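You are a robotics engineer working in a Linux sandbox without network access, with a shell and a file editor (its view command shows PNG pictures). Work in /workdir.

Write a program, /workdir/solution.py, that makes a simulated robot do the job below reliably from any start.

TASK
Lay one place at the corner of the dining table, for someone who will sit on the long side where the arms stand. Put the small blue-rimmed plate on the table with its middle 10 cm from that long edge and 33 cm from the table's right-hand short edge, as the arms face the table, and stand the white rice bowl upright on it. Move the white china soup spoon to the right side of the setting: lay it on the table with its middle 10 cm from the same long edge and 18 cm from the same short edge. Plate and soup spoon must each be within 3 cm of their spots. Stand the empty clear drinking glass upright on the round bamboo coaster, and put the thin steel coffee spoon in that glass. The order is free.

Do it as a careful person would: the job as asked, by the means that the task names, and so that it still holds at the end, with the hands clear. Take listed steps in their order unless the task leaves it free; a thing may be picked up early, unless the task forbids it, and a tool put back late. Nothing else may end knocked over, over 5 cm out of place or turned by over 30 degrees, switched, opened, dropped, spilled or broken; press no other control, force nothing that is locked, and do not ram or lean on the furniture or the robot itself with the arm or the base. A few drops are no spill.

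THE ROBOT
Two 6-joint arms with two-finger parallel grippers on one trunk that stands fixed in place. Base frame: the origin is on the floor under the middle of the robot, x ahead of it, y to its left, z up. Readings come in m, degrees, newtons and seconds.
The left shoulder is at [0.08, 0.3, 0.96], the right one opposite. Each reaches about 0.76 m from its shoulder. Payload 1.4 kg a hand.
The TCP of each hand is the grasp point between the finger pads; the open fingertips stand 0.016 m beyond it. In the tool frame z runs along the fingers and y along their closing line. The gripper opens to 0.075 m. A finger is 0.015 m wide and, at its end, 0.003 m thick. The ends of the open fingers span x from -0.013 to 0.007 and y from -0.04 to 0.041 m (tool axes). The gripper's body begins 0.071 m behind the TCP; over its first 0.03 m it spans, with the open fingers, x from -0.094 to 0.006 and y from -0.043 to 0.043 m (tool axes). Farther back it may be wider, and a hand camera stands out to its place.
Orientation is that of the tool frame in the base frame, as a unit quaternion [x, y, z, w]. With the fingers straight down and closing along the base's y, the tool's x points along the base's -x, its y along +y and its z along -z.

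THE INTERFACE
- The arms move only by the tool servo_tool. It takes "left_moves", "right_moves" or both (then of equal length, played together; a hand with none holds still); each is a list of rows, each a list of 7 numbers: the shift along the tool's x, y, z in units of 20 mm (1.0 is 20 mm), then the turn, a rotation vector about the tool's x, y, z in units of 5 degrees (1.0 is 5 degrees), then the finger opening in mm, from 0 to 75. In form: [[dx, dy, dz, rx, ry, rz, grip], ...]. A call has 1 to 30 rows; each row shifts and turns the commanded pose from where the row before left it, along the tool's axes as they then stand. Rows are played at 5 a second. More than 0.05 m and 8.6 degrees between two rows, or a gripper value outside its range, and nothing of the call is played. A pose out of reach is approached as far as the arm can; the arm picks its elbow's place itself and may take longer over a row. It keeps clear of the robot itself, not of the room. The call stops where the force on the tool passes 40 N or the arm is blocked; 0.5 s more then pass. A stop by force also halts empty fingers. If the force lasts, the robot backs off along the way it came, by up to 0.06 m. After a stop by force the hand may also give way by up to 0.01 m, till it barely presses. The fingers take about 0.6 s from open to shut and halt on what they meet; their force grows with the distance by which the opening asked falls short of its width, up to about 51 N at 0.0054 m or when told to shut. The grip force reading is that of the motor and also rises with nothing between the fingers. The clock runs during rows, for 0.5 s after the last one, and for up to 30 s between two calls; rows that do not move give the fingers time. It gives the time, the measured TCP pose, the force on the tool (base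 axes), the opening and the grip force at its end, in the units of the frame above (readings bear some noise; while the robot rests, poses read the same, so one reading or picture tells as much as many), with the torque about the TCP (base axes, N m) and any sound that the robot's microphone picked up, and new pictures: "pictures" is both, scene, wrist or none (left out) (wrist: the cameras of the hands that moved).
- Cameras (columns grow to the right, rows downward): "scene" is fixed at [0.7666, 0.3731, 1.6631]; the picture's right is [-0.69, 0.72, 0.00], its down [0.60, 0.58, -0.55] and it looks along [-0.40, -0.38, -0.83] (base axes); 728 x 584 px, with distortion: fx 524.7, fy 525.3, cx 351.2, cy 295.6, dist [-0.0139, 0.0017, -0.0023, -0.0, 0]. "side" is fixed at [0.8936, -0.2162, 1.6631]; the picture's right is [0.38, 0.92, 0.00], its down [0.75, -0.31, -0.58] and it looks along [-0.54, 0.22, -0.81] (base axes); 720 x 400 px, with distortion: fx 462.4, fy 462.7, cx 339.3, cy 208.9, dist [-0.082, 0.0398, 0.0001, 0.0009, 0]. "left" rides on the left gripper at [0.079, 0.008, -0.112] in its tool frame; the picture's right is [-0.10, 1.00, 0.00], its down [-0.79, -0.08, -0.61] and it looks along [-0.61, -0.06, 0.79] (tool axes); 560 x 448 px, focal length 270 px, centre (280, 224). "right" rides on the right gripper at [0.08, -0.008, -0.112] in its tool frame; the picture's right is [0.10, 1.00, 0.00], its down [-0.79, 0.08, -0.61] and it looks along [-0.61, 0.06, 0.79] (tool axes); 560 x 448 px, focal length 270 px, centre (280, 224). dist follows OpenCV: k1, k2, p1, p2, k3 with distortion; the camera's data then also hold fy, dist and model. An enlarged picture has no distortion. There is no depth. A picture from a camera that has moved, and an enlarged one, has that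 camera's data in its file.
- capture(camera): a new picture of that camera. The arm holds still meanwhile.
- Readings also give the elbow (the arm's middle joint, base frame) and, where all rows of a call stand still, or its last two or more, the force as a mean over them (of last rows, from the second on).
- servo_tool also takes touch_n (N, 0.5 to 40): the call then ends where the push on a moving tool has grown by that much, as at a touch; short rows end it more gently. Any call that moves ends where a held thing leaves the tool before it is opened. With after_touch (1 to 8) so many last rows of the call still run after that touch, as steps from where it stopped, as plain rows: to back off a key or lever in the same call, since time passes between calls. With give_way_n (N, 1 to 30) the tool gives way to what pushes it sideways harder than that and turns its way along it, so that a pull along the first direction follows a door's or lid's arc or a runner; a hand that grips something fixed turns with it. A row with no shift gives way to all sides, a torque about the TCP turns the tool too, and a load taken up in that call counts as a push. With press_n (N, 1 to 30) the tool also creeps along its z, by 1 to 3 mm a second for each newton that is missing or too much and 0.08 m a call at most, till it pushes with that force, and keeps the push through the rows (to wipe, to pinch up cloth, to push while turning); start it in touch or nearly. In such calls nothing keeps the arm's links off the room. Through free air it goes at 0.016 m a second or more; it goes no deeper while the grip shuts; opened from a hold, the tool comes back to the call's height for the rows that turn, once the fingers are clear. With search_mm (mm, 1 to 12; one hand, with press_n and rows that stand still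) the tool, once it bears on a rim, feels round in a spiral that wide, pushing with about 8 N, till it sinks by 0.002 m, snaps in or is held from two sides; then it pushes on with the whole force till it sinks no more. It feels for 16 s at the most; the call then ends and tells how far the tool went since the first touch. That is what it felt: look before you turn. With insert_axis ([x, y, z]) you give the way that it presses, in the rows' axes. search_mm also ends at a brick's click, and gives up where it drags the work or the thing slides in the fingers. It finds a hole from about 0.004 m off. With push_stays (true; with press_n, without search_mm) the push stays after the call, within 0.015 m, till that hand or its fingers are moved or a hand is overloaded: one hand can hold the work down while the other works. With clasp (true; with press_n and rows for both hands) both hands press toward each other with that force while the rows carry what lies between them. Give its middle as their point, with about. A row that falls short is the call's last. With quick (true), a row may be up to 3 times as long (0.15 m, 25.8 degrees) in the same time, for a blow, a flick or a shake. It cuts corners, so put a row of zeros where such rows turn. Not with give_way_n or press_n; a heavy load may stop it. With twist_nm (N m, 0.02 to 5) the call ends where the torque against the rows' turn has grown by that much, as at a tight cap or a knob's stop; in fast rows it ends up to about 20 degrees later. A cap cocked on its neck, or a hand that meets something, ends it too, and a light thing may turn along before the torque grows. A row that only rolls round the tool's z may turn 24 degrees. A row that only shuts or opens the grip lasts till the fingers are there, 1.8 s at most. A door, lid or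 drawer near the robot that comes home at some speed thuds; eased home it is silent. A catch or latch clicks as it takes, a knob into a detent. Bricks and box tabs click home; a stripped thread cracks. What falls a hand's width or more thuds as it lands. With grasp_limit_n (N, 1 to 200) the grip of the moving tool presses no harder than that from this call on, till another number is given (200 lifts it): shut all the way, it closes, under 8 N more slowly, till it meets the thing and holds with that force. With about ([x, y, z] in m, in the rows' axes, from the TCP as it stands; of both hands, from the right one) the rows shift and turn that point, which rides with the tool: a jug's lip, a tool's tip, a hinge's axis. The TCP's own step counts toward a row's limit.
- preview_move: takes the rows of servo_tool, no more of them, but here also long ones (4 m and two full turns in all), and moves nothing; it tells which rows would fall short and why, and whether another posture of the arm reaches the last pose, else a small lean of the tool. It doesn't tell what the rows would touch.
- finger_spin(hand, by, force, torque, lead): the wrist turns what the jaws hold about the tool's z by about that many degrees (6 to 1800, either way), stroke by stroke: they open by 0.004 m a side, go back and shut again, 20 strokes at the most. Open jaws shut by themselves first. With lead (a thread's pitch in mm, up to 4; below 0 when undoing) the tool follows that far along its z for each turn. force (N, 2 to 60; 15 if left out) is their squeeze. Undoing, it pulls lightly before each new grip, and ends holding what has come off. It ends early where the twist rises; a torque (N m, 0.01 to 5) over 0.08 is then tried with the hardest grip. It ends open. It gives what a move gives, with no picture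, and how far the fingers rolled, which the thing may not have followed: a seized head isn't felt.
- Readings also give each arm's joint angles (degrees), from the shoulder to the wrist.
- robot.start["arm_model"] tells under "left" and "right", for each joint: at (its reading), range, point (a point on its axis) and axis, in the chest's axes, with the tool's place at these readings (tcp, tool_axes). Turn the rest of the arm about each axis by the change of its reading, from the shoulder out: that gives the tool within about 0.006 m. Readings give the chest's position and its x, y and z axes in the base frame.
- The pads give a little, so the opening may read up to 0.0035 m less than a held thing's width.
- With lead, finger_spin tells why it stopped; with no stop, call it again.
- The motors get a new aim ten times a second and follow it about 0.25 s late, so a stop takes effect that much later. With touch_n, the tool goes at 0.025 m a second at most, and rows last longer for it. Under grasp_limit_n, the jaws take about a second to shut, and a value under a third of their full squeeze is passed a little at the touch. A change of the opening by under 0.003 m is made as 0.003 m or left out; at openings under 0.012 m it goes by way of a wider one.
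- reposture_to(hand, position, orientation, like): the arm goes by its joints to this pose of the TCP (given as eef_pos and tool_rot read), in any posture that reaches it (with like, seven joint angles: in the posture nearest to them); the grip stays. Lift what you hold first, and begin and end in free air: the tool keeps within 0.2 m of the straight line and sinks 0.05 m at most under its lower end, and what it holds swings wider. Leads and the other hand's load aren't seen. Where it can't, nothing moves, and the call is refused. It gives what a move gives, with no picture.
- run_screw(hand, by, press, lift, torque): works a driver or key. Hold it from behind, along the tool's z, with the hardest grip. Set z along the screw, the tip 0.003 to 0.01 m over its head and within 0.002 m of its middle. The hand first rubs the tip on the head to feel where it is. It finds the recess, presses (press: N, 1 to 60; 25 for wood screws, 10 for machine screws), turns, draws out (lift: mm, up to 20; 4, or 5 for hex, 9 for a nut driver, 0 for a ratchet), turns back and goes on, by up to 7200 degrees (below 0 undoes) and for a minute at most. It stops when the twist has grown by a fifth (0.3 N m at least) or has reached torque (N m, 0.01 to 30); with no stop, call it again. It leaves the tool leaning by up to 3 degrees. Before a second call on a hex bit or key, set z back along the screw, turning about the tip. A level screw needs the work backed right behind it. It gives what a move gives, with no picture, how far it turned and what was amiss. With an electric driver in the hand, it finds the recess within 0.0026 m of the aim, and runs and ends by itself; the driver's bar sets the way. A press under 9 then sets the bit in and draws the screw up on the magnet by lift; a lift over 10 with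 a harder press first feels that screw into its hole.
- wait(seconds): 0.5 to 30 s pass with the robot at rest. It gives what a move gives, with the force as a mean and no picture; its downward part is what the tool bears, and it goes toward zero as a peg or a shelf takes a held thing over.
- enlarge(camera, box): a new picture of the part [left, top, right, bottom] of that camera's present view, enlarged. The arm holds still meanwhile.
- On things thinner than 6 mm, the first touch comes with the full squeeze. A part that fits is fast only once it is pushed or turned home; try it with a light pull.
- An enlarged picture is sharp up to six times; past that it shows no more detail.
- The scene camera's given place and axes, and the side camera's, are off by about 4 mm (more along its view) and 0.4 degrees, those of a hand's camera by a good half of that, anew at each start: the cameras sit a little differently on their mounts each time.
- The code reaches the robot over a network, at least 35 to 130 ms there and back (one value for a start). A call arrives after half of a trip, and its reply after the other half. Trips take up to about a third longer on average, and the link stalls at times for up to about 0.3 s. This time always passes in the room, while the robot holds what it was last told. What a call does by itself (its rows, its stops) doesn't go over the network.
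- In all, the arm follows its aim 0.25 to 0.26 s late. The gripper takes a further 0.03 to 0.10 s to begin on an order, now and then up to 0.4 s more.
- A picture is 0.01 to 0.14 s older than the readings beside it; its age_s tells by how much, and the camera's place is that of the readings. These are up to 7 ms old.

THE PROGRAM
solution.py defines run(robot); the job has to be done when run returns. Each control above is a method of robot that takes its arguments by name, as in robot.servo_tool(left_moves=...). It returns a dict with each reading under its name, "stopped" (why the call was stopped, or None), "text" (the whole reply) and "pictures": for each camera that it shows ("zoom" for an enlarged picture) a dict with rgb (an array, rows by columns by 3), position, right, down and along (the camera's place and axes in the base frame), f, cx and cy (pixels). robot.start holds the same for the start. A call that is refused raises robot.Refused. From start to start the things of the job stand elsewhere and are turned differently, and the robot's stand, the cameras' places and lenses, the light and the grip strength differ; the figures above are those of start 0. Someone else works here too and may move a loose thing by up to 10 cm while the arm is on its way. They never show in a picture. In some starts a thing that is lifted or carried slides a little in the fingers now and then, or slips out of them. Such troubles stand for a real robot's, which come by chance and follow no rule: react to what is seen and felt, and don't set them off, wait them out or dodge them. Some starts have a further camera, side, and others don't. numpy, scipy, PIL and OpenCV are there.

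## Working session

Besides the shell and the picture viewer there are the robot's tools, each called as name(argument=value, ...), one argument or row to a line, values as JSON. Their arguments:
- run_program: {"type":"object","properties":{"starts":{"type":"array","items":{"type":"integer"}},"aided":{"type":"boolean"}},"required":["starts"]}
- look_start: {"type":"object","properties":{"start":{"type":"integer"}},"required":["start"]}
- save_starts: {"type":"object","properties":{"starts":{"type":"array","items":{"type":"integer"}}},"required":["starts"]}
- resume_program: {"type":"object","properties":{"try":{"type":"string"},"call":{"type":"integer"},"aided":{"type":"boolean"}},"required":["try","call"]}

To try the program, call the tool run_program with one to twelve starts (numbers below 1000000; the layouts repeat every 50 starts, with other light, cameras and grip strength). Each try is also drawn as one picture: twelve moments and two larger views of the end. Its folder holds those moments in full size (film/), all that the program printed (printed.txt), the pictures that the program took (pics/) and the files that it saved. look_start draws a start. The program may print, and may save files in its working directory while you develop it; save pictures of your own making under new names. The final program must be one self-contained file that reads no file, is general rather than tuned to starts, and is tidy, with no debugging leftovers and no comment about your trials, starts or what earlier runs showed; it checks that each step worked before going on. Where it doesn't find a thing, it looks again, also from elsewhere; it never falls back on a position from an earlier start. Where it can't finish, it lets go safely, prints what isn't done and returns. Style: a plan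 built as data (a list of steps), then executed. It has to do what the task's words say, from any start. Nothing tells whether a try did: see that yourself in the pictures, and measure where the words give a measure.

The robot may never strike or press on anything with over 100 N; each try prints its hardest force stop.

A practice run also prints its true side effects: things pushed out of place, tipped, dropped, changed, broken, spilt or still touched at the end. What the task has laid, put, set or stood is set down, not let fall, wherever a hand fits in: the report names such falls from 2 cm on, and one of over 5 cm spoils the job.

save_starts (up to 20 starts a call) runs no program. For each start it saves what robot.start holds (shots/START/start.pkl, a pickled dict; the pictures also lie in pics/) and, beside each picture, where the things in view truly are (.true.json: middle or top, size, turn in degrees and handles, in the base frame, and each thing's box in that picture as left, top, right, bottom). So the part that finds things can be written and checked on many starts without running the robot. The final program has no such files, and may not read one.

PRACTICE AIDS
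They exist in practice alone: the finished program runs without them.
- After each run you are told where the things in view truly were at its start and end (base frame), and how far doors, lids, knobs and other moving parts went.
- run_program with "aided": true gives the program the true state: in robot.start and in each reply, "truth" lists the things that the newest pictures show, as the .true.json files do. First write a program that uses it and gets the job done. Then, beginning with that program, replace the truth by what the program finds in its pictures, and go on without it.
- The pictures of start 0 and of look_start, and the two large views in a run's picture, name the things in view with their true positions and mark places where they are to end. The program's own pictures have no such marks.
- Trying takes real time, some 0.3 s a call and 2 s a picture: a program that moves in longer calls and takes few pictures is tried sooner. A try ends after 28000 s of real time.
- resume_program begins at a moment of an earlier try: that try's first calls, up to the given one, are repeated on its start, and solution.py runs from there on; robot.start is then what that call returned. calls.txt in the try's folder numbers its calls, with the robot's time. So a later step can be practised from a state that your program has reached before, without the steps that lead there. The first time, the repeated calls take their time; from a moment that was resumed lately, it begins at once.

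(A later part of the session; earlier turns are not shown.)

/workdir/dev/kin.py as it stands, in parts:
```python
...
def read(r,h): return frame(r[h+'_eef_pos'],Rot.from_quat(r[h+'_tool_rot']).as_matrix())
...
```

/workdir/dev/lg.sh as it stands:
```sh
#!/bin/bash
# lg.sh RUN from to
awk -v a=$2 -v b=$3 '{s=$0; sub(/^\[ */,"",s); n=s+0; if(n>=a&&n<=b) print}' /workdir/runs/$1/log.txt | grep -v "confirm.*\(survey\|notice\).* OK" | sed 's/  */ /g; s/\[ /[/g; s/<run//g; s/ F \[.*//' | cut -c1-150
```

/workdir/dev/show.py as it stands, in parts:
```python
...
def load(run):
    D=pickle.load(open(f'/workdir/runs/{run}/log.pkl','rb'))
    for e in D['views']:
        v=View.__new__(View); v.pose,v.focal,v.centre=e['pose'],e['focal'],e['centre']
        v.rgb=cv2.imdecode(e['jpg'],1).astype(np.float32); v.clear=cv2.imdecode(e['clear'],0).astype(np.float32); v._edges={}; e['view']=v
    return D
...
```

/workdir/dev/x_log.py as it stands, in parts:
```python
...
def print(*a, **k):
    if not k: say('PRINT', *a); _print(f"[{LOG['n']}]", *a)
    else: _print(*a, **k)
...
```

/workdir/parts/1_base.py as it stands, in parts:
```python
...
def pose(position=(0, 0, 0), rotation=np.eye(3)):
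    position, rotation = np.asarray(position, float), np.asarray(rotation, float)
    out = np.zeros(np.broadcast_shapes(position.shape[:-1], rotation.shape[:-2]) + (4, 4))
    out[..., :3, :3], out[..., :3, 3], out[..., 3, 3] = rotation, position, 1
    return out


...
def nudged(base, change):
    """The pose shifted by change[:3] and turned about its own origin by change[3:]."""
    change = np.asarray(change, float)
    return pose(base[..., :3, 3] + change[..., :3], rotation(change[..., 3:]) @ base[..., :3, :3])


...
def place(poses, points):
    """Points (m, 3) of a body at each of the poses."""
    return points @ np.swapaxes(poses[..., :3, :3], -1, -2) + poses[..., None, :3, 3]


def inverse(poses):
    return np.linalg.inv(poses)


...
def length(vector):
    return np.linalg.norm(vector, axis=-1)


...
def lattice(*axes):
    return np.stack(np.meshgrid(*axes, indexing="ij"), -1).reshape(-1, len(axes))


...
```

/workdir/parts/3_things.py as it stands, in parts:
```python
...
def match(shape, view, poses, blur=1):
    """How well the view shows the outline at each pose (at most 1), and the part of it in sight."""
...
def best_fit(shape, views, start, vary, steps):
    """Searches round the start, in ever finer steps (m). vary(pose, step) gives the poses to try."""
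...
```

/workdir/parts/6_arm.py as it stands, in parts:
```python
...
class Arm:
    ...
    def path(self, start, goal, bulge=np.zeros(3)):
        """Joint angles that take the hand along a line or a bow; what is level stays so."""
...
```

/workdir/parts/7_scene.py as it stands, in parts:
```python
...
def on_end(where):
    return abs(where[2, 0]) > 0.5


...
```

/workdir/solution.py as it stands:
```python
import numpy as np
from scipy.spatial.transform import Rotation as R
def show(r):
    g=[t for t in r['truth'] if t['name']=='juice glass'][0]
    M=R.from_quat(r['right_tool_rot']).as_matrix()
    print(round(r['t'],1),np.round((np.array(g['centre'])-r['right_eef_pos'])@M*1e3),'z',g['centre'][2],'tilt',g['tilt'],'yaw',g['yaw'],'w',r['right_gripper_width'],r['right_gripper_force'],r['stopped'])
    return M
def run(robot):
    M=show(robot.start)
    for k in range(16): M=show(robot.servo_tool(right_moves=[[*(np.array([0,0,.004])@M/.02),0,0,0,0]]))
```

```bash
cd /workdir && sed -i '$d' solution.py && cat >> solution.py <<'E'
    M=show(robot.servo_tool(right_moves=[[*(np.array([0,0,.03])@M/.02),0,0,0,0]]*3))
    for k in range(5): M=show(robot.servo_tool(right_moves=[[*(np.array([0,0.01,0])@M/.02),0,0,0,0]]*3))
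E
dev/lg.sh 010_start19 84 96 | cut -c1-140 | grep -v "park\|confirm"; dev/lg.sh 009_start7 94 100 | cut -c1-140| grep -v "park\|confirm"
```

```text
[84 129.7] r go<take<take at [87.9 443.8 42.6] miss [-0.4 -1.1 -3.8] [-0.2 -0. 0.2] w 30.2
[85 131.1] r go<settle<take at [88.5 446.2 50.2] miss [0.2 1.4 3.9] [0.4 0.2 -0.1] w 30.2
[86 132.5] r go<settle<take at [87.2 444.7 45.2] miss [-1. -0.2 -1.1] [-0. 0.3 0.2] w 30.2
[87 132.5] r look 60 change [-0.2 -0. -0. ] [-0. 0. 0.] sd [0.4 0.8 0.8]
[88 134.8] r go<take<take at [88.1 446.1 18.3] miss [-0.1 1.3 -1. ] [-0.2 0.3 -0. ] w 30.2
[89 135.9] r grip 0 w 11.3 N 59.4 at [87.7 445.3 17.2]
[90 138.2] STOPPED stopped in row 8 (right hand): the held thing left the tool; the commanded pose is now the measured one
[90 138.2] PRINT the right arm stopped: stopped in row 8 (right hand): the held thing left the tool; the commanded pose is now the measured 
[92 140.5] r grip 0.03 w 30.0 N 0.0 at [89.4 444.1 42.8]
[93 142.9] r go<let_go<free_hand at [89.4 443.2 84.7] miss [0. -1.1 -3.1] [-0.3 0.2 -0.1] w 30.0
[94 144.0] l go<take<take at [47.7 535.9 46.3] miss [-0.9 0.8 -0.4] [0. -0.2 -0. ] w 30.0
[95 145.8] l go<take<take at [48.9 534.7 18.5] miss [0.3 -0.4 -1.1] [0. -0.1 -0.1] w 30.0
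[96 147.1] l grip 0 w 10.9 N 49.8 at [49. 534.8 18.2]
[97 149.1] l go<take<take at [47.9 534.2 43.6] miss [-0.7 -0.9 -1. ] [0. 0.4 0.3] w 10.9
[98 150.8] STOPPED stopped in row 4 (left hand): the held thing left the tool; the commanded pose is now the measured one
[98 150.8] PRINT the left arm stopped: stopped in row 4 (left hand): the held thing left the tool; the commanded pose is now the measured on
[100 153.1] l grip 0.03 w 30.0 N 0.1 at [52. 502.1 43.3]
```

resume_program(
  try="015_start27",
  call=28,
  aided=true,
)

```text
start 27: the program ran to its end; ended at 46 s after 6 calls; force stops 0; side effects: juice glass is still touched; picture: runs/018_start27/film.png
truly, at the start (base frame, m): small plate middle [0.62, 0.17, 0.771], turned 0.0 degrees; dining table top [0.545, 0.62, 0.76], turned 0.0 degrees; child rice bowl middle [0.653, -0.243, 0.788], turned -177.0 degrees; china spoon middle [0.475, 0.175, 0.769], turned 90.0 degrees; juice glass middle [0.514, -0.268, 0.803], turned -62.0 degrees; bamboo coaster middle [0.65, -0.02, 0.763], turned 0.0 degrees; coffee spoon middle [0.517, -0.118, 0.765], turned -64.0 degrees; mangosteen middle [0.76, -0.29, 0.782], turned 0.0 degrees; guava middle [0.76, -0.18, 0.793], turned 0.0 degrees; filled dough ball middle [0.765, 0.17, 0.78], turned 0.0 degrees; stone mortar middle [0.8, 0.33, 0.796], turned 0.0 degrees; tea cup middle [0.735, -0.04, 0.783], turned 80.0 degrees; tea cup middle [0.735, 0.03, 0.783], turned 0.0 degrees
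truly, at the end (base frame, m): small plate middle [0.62, 0.17, 0.771], turned 0.0 degrees; dining table top [0.545, 0.62, 0.76], turned 0.0 degrees; child rice bowl middle [0.653, -0.243, 0.788], turned -177.0 degrees; china spoon middle [0.475, 0.175, 0.769], turned 90.0 degrees; juice glass middle [0.51, -0.125, 0.885], turned -61.0 degrees; bamboo coaster middle [0.65, -0.02, 0.763], turned 0.0 degrees; coffee spoon middle [0.517, -0.118, 0.765], turned -64.0 degrees; tea cup middle [0.735, -0.04, 0.783], turned 80.0 degrees; guava middle [0.76, -0.18, 0.793], turned 0.0 degrees; tea cup middle [0.735, 0.03, 0.783], turned 0.0 degrees; mangosteen middle [0.76, -0.29, 0.782], turned 0.0 degrees; tea cup middle [0.803, -0.04, 0.783], turned 120.0 degrees; tea cup middle [0.803, 0.03, 0.783], turned 40.0 degrees; filled dough ball middle [0.765, 0.17, 0.78], turned 0.0 degrees
39.0 [-4. -1.  2.] z 0.803 tilt 0 yaw -62.0 w 0.068 24.3 None
40.2 [-3. -1.  2.] z 0.876 tilt 2 yaw -62.0 w 0.068 24.0 None
41.5 [-3. -3.  2.] z 0.881 tilt 2 yaw -62.0 w 0.068 24.2 None
42.7 [-4. -3.  1.] z 0.884 tilt 1 yaw -61.0 w 0.068 24.5 None
43.9 [-4. -3.  2.] z 0.884 tilt 1 yaw -61.0 w 0.068 24.0 None
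45.1 [-4. -4.  2.] z 0.885 tilt 1 yaw -61.0 w 0.068 24.2 None
46.4 [-5. -4.  2.] z 0.885 tilt 1 yaw -61.0 w 0.068 24.4 None
```

```bash
cd /workdir
cat > dev/t_inhand.py <<'E'
import sys,glob,time; sys.path.insert(0,'/workdir/dev')
from show import *
np.set_printoptions(precision=2,suppress=True,linewidth=200)
N={'plate':'small plate','bowl':'child rice bowl','coaster':'bamboo coaster','glass':'juice glass','soup spoon':'china spoon','coffee spoon':'coffee spoon'}
H={'plate':.0113,'bowl':.028,'glass':.0427,'soup spoon':.009,'coffee spoon':.005}
def cases(pats):
    for pat in pats:
        for run in sorted(glob.glob(f'/workdir/runs/{pat}*')):
            run=run.split('/')[-1]; D=load(run); c=np.r_[D['corner'],.76]; V=D['views']
            for i,e in enumerate(V):
                if not(e['tag'].startswith('look') and ('put' in e['tag'] or 'check_hold' in e['tag'])): continue
                zs=[z for z in V[i+1:i+3] if z['tag'].startswith('zoom')]
                for side,(T,ld,w) in e['hands'].items():
                    if ld and zs: yield run,e['n'],ld[0],T,ld[1],[e['view']]+[z['view'] for z in zs],np.array(zs[-1]['truth'][N[ld[0]]]['centre'])-c
if __name__=='__main__':
    out=list(cases(sys.argv[1:]))if 0 else None
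    keep=[]
    for run,n,name,T,g,views,true in cases(sys.argv[1:]):
        for v in views: v.rgb=v.rgb.astype(np.uint8); v.clear=v.clear.astype(np.uint8)
        keep.append((run,n,name,T,g,views,true))
    pickle.dump(keep,open('/tmp/inhand.pkl','wb')); print(len(keep))
E
python dev/t_inhand.py 009 010 015
cat > /tmp/t4.py <<'E'
import sys; sys.path.insert(0,'/workdir/dev')
from t_inhand import *
K=pickle.load(open('/tmp/inhand.pkl','rb')); R={}
def fit(shape,views,T,g,wide):
    r=np.arange(-2,3); around=lattice(r,r,r,[0],8*r,[0]); gi=inverse(g)
    def vary(changes): return lambda at,step: nudged(at@g,np.c_[changes[:,:3]@T[:3,:3].T,changes[:,3:]@T[:3,:3].T]*step)@gi
    start=T@gi
    if wide: start=best_fit(shape,views,start,vary(lattice(np.arange(-14,15),[-1,0,1],np.arange(-3,4),[0],20*r,[0])),(0.003,))
    return best_fit(shape,views,start,vary(around),(0.002,0.001))
for run,n,name,T,g,views,true in K:
    import copy; views=[copy.copy(v) for v in views]
    for v in views: v.rgb=v.rgb.astype(np.float32); v.clear=v.clear.astype(np.float32); v._edges={}
    sh=SHAPES[name]; t0=time.time(); row=[]
    for wide in(0,1):
        w=fit(sh,views,T,g,wide); err=(place(w,H[name]*UP[None])[0]-true)*1e3
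        row+=[length(err),*[match(sh,v,w[None])[0][0] for v in views]]
    nom=length(place(T@inverse(g),H[name]*UP[None])[0]-true)*1e3
    key=name+('^' if on_end(T@inverse(g)) else '')
    R.setdefault(key,[]).append([nom]+row+[time.time()-t0])
    if row[4]>7 or nom>7: print(run,n,key,f'nom {nom:.0f}',np.array(row))
for k,r in R.items(): r=np.array(r); print(k,len(r),'med',np.median(r,0),'\n   min',r.min(0))
E
python /tmp/t4.py
```

```text
168
009_start3 66 coffee spoon^ nom 3 [ 8.9  -0.01  0.36  0.04 31.05  0.12  0.23  0.04]
009_start4 30 glass nom 2 [4.56 0.21 0.35 0.24 8.56 0.2  0.34 0.35]
009_start4 66 coffee spoon^ nom 2 [6.57 0.09 0.35 0.21 7.38 0.18 0.23 0.24]
009_start6 65 coffee spoon^ nom 2 [ 4.3  -0.01  0.33  0.16 23.02  0.06  0.26  0.18]
009_start7 179 bowl nom 7 [2.1  0.54 0.65 0.5  2.1  0.54 0.65 0.5 ]
009_start8 88 coffee spoon^ nom 1 [6.8  0.23 0.4  0.08 8.24 0.21 0.36 0.13]
010_start10 83 coffee spoon^ nom 1 [ 6.94 -0.05  0.26  0.19 17.12  0.25  0.29  0.19]
010_start11 34 glass nom 1 [ 2.24  0.12  0.51  0.32 16.26  0.22  0.61  0.08]
010_start11 62 coffee spoon^ nom 2 [ 5.09  0.25  0.69  0.14 35.73  0.08  0.72  0.1 ]
010_start12 55 coffee spoon^ nom 2 [ 6.58  0.02  0.16  0.18 33.9   0.08  0.23  0.27]
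010_start14 102 coffee spoon^ nom 3 [ 5.62  0.16  0.46  0.25 13.22  0.11  0.55  0.2 ]
010_start15 75 coffee spoon^ nom 2 [4.85 0.25 0.08 0.3  7.58 0.23 0.1  0.26]
010_start18 49 glass nom 2 [ 0.96  0.09  0.55  0.39 20.04  0.21  0.48  0.29]
010_start19 54 coffee spoon^ nom 2 [ 7.26  0.23  0.41  0.12 10.42  0.24  0.42  0.15]
010_start20 33 glass nom 9 [14.89  0.28  0.37  0.34  3.22  0.15  0.44  0.45]
010_start20 79 coffee spoon^ nom 2 [ 4.12  0.06  0.17  0.41 11.46  0.13  0.3   0.18]
015_start16 29 glass nom 1 [7.54 0.22 0.37 0.41 7.54 0.22 0.37 0.41]
015_start21 55 coffee spoon^ nom 4 [ 4.37  0.16  0.17  0.34 17.89  0.15  0.22  0.33]
015_start22 56 coffee spoon^ nom 1 [2.8  0.13 0.29 0.19 9.4  0.05 0.42 0.19]
015_start23 75 coffee spoon^ nom 2 [2.55 0.01 0.41 0.05 7.46 0.02 0.39 0.11]
015_start23 110 soup spoon nom 6 [ 0.79  0.34  0.43  0.05 24.51  0.09  0.41  0.32]
015_start25 54 coffee spoon nom 2 [ 8.24 -0.01  0.66  0.13 10.25 -0.01  0.65  0.15]
015_start25 79 coffee spoon^ nom 1 [ 5.92  0.05  0.19  0.09 21.05  0.07  0.31  0.06]
015_start26 54 coffee spoon^ nom 2 [ 7.6   0.25  0.18  0.37 10.62  0.29  0.2   0.37]
015_start27 31 glass nom 32 [27.3   0.11  0.47  0.03 13.44  0.23  0.4   0.24]
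015_start27 35 glass nom 31 [28.87  0.17  0.14  0.09  3.93  0.24  0.44  0.42]
015_start27 59 glass nom 8 [5.99 0.18 0.43 0.18 3.   0.16 0.47 0.32]
015_start28 55 coffee spoon^ nom 3 [ 6.13  0.04  0.5   0.13 46.9   0.04  0.24  0.3 ]
015_start29 79 coffee spoon^ nom 9 [5.32 0.04 0.18 0.37 6.24 0.06 0.44 0.51]
015_start31 100 coffee spoon^ nom 2 [ 5.64  0.15  0.22  0.01 28.93  0.14  0.18  0.4 ]
glass 33 med [2.61 2.81 0.15 0.44 0.33 3.48 0.15 0.45 0.35 0.23] 
   min [0.63 0.76 0.06 0.14 0.03 0.96 0.06 0.27 0.08 0.21]
coffee spoon^ 30 med [1.82 5.47 0.15 0.31 0.28 7.91 0.14 0.3  0.28 0.25] 
   min [ 0.35  1.1  -0.05  0.08  0.01  1.49 -0.    0.09  0.04  0.22]
soup spoon 29 med [2.23 1.42 0.29 0.6  0.62 1.54 0.29 0.6  0.62 0.22] 
   min [1.23 0.22 0.24 0.26 0.05 0.24 0.09 0.26 0.15 0.2 ]
plate 42 med [3.18 1.9  0.29 0.57 0.61 1.5  0.3  0.63 0.62 0.38] 
   min [1.13 0.59 0.1  0.39 0.43 0.26 0.2  0.48 0.48 0.34]
bowl 28 med [4.36 2.15 0.53 0.56 0.47 2.1  0.52 0.6  0.48 0.19] 
   min [1.76 0.47 0.25 0.3  0.34 0.47 0.36 0.41 0.35 0.18]
coffee spoon 6 med [1.84 1.02 0.13 0.76 0.26 1.02 0.13 0.76 0.26 0.23] 
   min [ 0.75  0.51 -0.01  0.66  0.13  0.51 -0.01  0.65  0.15  0.22]
```

```bash
cd /workdir && cat > /tmp/t5.py <<'E'
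import sys,copy; sys.path.insert(0,'/workdir/dev')
from t_inhand import *
from dataclasses import replace
K=pickle.load(open('/tmp/inhand.pkl','rb')); R={}
cs=SHAPES['coffee spoon']
VAR={'coffee spoon':{'w':cs,'g3':replace(cs,outline=[replace(s,channel='grey',sign=0) for s in cs.outline],contrast=3.),'g8':replace(cs,outline=[replace(s,channel='grey',sign=0) for s in cs.outline],contrast=8.)}}
def scan(shape,views,T,g):
    dx=np.arange(-45,46,3)*1e-3; ry=np.radians(np.arange(-12,13,2)) if not shape.round else np.radians([-4,0,4])
    ch=lattice(dx,[-.003,-.0015,0,.0015,.003],[-.002,0,.002,.004],[0],ry,[0])
    poses=T@nudged(pose(),ch)@inverse(g)
    S=np.array([match(shape,v,poses,2 if k==0 else 1)[0] for k,v in enumerate(views)])
    return ch,poses,S
for run,n,name,T,g,views,true in K:
    if name not in('glass','coffee spoon') or (name=='coffee spoon' and not on_end(T@inverse(g))): continue
    views=[copy.copy(v) for v in views]
    for v in views: v.rgb=v.rgb.astype(np.float32); v.clear=v.clear.astype(np.float32); v._edges={}
    for key,sh in VAR.get(name,{'':SHAPES[name]}).items():
        ch,poses,S=scan(sh,views,T,g); err=length(place(poses,H[name]*UP[None])[:,0]-true)*1e3
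        for use,nm in(([0,1,2],'all'),([1,2],'fixed')):
            s=S[use].sum(0); good=s[err<6].max(); bad=s[err>12].max()
            R.setdefault((name,key,nm),[]).append((good,bad,good-bad))
for k,r in R.items(): r=np.array(r); print(k,'good',np.percentile(r[:,0],[0,10,50]),'bad',np.percentile(r[:,1],[50,90,100]),'diff',np.sort(r[:,2])[[0,1,2,3,5,8,15]])
E
python /tmp/t5.py
```

```text
('glass', '', 'all') good [0.58 0.71 0.92] bad [0.64 0.85 0.98] diff [0.02 0.05 0.06 0.06 0.11 0.13 0.21]
('glass', '', 'fixed') good [0.51 0.64 0.82] bad [0.62 0.8  0.87] diff [-0.01  0.03  0.05  0.05  0.07  0.11  0.14]
('coffee spoon', 'w', 'all') good [0.28 0.34 0.63] bad [0.62 0.95 1.03] diff [-0.33 -0.12 -0.1  -0.08 -0.06 -0.02  0.04]
('coffee spoon', 'w', 'fixed') good [0.19 0.3  0.53] bad [0.54 0.83 0.89] diff [-0.34 -0.11 -0.11 -0.09 -0.03 -0.01  0.05]
('coffee spoon', 'g3', 'all') good [0.56 0.73 0.99] bad [0.86 0.96 1.15] diff [-0.24 -0.11 -0.08 -0.07  0.    0.04  0.13]
('coffee spoon', 'g3', 'fixed') good [0.45 0.54 0.82] bad [0.71 0.88 1.04] diff [-0.33 -0.14 -0.12 -0.08 -0.05  0.    0.12]
('coffee spoon', 'g8', 'all') good [0.37 0.53 0.76] bad [0.64 0.73 0.94] diff [-0.11 -0.06 -0.05 -0.02 -0.01  0.03  0.11]
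('coffee spoon', 'g8', 'fixed') good [0.25 0.43 0.63] bad [0.54 0.65 0.86] diff [-0.21 -0.11 -0.06 -0.06 -0.04  0.01  0.08]
```

```bash
cd /workdir && python - <<'E'
import re,glob,numpy as np,collections
R=collections.defaultdict(list)
for f in sorted(glob.glob('runs/01[05]*/log.txt')):
    for l in open(f):
        m=re.search(r'find (\D+?) \[(.*?)\] (-?\d+) (\[.*?\]) true@\d+ \[(.*?)\]',l)
        if m:
            p=np.array(m[2].split(),float); t=np.array(m[5].split(),float); ev=eval(m[4])
            if np.hypot(*(p-t)[:2])>12: print('FALSE',f[5:16],m[1],p,ev)
            else: R[m[1]].append((np.mean(ev[:2]),np.mean(ev),ev[min(2,len(ev)-1)],len(ev)))
np.set_printoptions(precision=2,suppress=True)
for k,r in R.items(): r=np.array(r); print(k,len(r),'min',r.min(0),'p10',np.percentile(r,10,axis=0))
s=[float(m[1]) for f in glob.glob('runs/01[05]*/log.txt') for m in re.finditer(r'leaning ([\d.]+)',open(f).read())]; print('leaning',np.sort(s))
E
```

```text
FALSE 010_start20 coffee spoon [ 12.3 463.    0. ] [0.64, 0.63]
FALSE 015_start30 coffee spoon [290.5 319.5   0. ] [0.78, 0.51, 0.21, 0.01, 0.01, -0.09]
FALSE 015_start30 coffee spoon [290.5 320.    0. ] [0.78, 0.53, 0.23, 0.01, -0.0, -0.08]
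FALSE 015_start30 coffee spoon [290.6 319.7   0. ] [0.78, 0.49, 0.23, 0.01, 0.0, -0.09]
plate 24 min [0.78 0.67 0.7  6.  ] p10 [0.79 0.68 0.72 6.  ]
bowl 24 min [0.87 0.81 0.86 6.  ] p10 [0.9  0.82 0.86 6.  ]
coaster 24 min [0.61 0.52 0.52 5.  ] p10 [0.69 0.59 0.62 6.  ]
glass 29 min [0.6  0.48 0.47 4.  ] p10 [0.64 0.52 0.53 4.  ]
soup spoon 26 min [0.92 0.84 0.85 4.  ] p10 [0.95 0.88 0.92 4.  ]
coffee spoon 29 min [0.69 0.69 0.46 2.  ] p10 [0.92 0.76 0.83 4.8 ]
leaning [0.26 0.27 0.28 0.28 0.29 0.3  0.32 0.33 0.33 0.34 0.35 0.35 0.37 0.38
 0.39 0.39 0.4  0.42 0.44 0.44 0.44 0.44 0.46]
```

```bash
cd /workdir && grep -n "find coffee spoon \[ *12" -B3 -A2 runs/010_start20/log.txt | sed 's/  */ /g' | cut -c1-190; n=$(grep "find coffee spoon \[ *12" runs/010_start20/log.txt | sed 's/^\[ *\([0-9]*\).*/\1/'); python dev/show.py 010_start20 "$n" 2 600
```

```text
40-[ 35 52.6] confirm notice_moves<put<run coaster OK [241.4 359.7 0. ] 0 [[0.63, 1.0], [0.49, 1.0]] true@35 [240. 360. 3.] yaw 0.0 tilt 0 foot 0
41-[ 35 52.6] confirm notice_moves<put<run soup spoon OK [ 18.9 565.1 0. ] 89 [[0.8, 1.0], [0.85, 1.0]] true@35 [ 19. 566. 9.] yaw 90.0 tilt 0 foot 0
42-[ 35 52.6] confirm notice_moves<put<run coffee spoon NO [ 97.7 288.6 0. ] 24 [[0.26, 1.0], [0.32, 1.0]] true@35 [103. 291. 5.] yaw 24.0 tilt 0 foot 0
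43:[ 35 52.6] find coffee spoon [ 12.3 463. 0. ] 87 [0.64, 0.63] true@35 [103. 291. 5.] yaw 24.0 tilt 0 foot 0
44-[ 36 55.8] l go<set_down<put at [229.4 362.2 55.4] miss [ 1.3 -1. 9.4] [-0.5 -1. 0.1] w 69.4 F [0.5, -1.1, -0.2]
45-[ 37 57.0] l press<set_down<put at [229.6 361.6 55.4] miss [ 5.5 -3.8 9.6] [-1. -1.8 -0. ] w 69.4 F [2.4, -2.1, -0.1]
```

```bash
cd /workdir && wc -l parts/* && ls dev runs | head -120
```

```text
  109 parts/1_base.py
  172 parts/2_view.py
  178 parts/3_things.py
   84 parts/4_linkage.py
   46 parts/5_hand.py
  185 parts/6_arm.py
  118 parts/7_scene.py
  215 parts/8_planner.py
  227 parts/9_job.py
 1334 total
dev:
a_beam.py
a_cal.py
a_cal2.py
a_fric.py
a_fric2.py
build.py
cal.pkl
core.py
ed.py
fingeredge.py
fitplate.py
fitspoon.py
gridfit0.py
ik0.py
kin.py
lg.sh
lib.py
mosaic.py
reg0.py
rep.py
show.py
sol_009.py
t_corner.py
t_find.py
t_ik.py
t_inhand.py
t_init.py
t_lean.py
t_look.py
t_mount.py
t_plan.py
t_stress.py
tab.py
x_gather.py
x_log.py
x_prev.py
x_run1.py

runs:
003_start0
004_start0
005_start0
006_start2
006_start25
006_start7
007_start0
008_start0
008_start1
008_start2
009_start3
009_start4
009_start5
009_start6
009_start7
009_start8
010_start10
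010_start11
010_start12
010_start13
010_start14
010_start15
010_start16
010_start17
010_start18
010_start19
010_start20
010_start9
011_start16
012_start13
013_start16
015_start16
015_start21
015_start22
015_start23
015_start24
015_start25
015_start26
015_start27
015_start28
015_start29
015_start30
015_start31
016_start27
017_start27
018_start27
```

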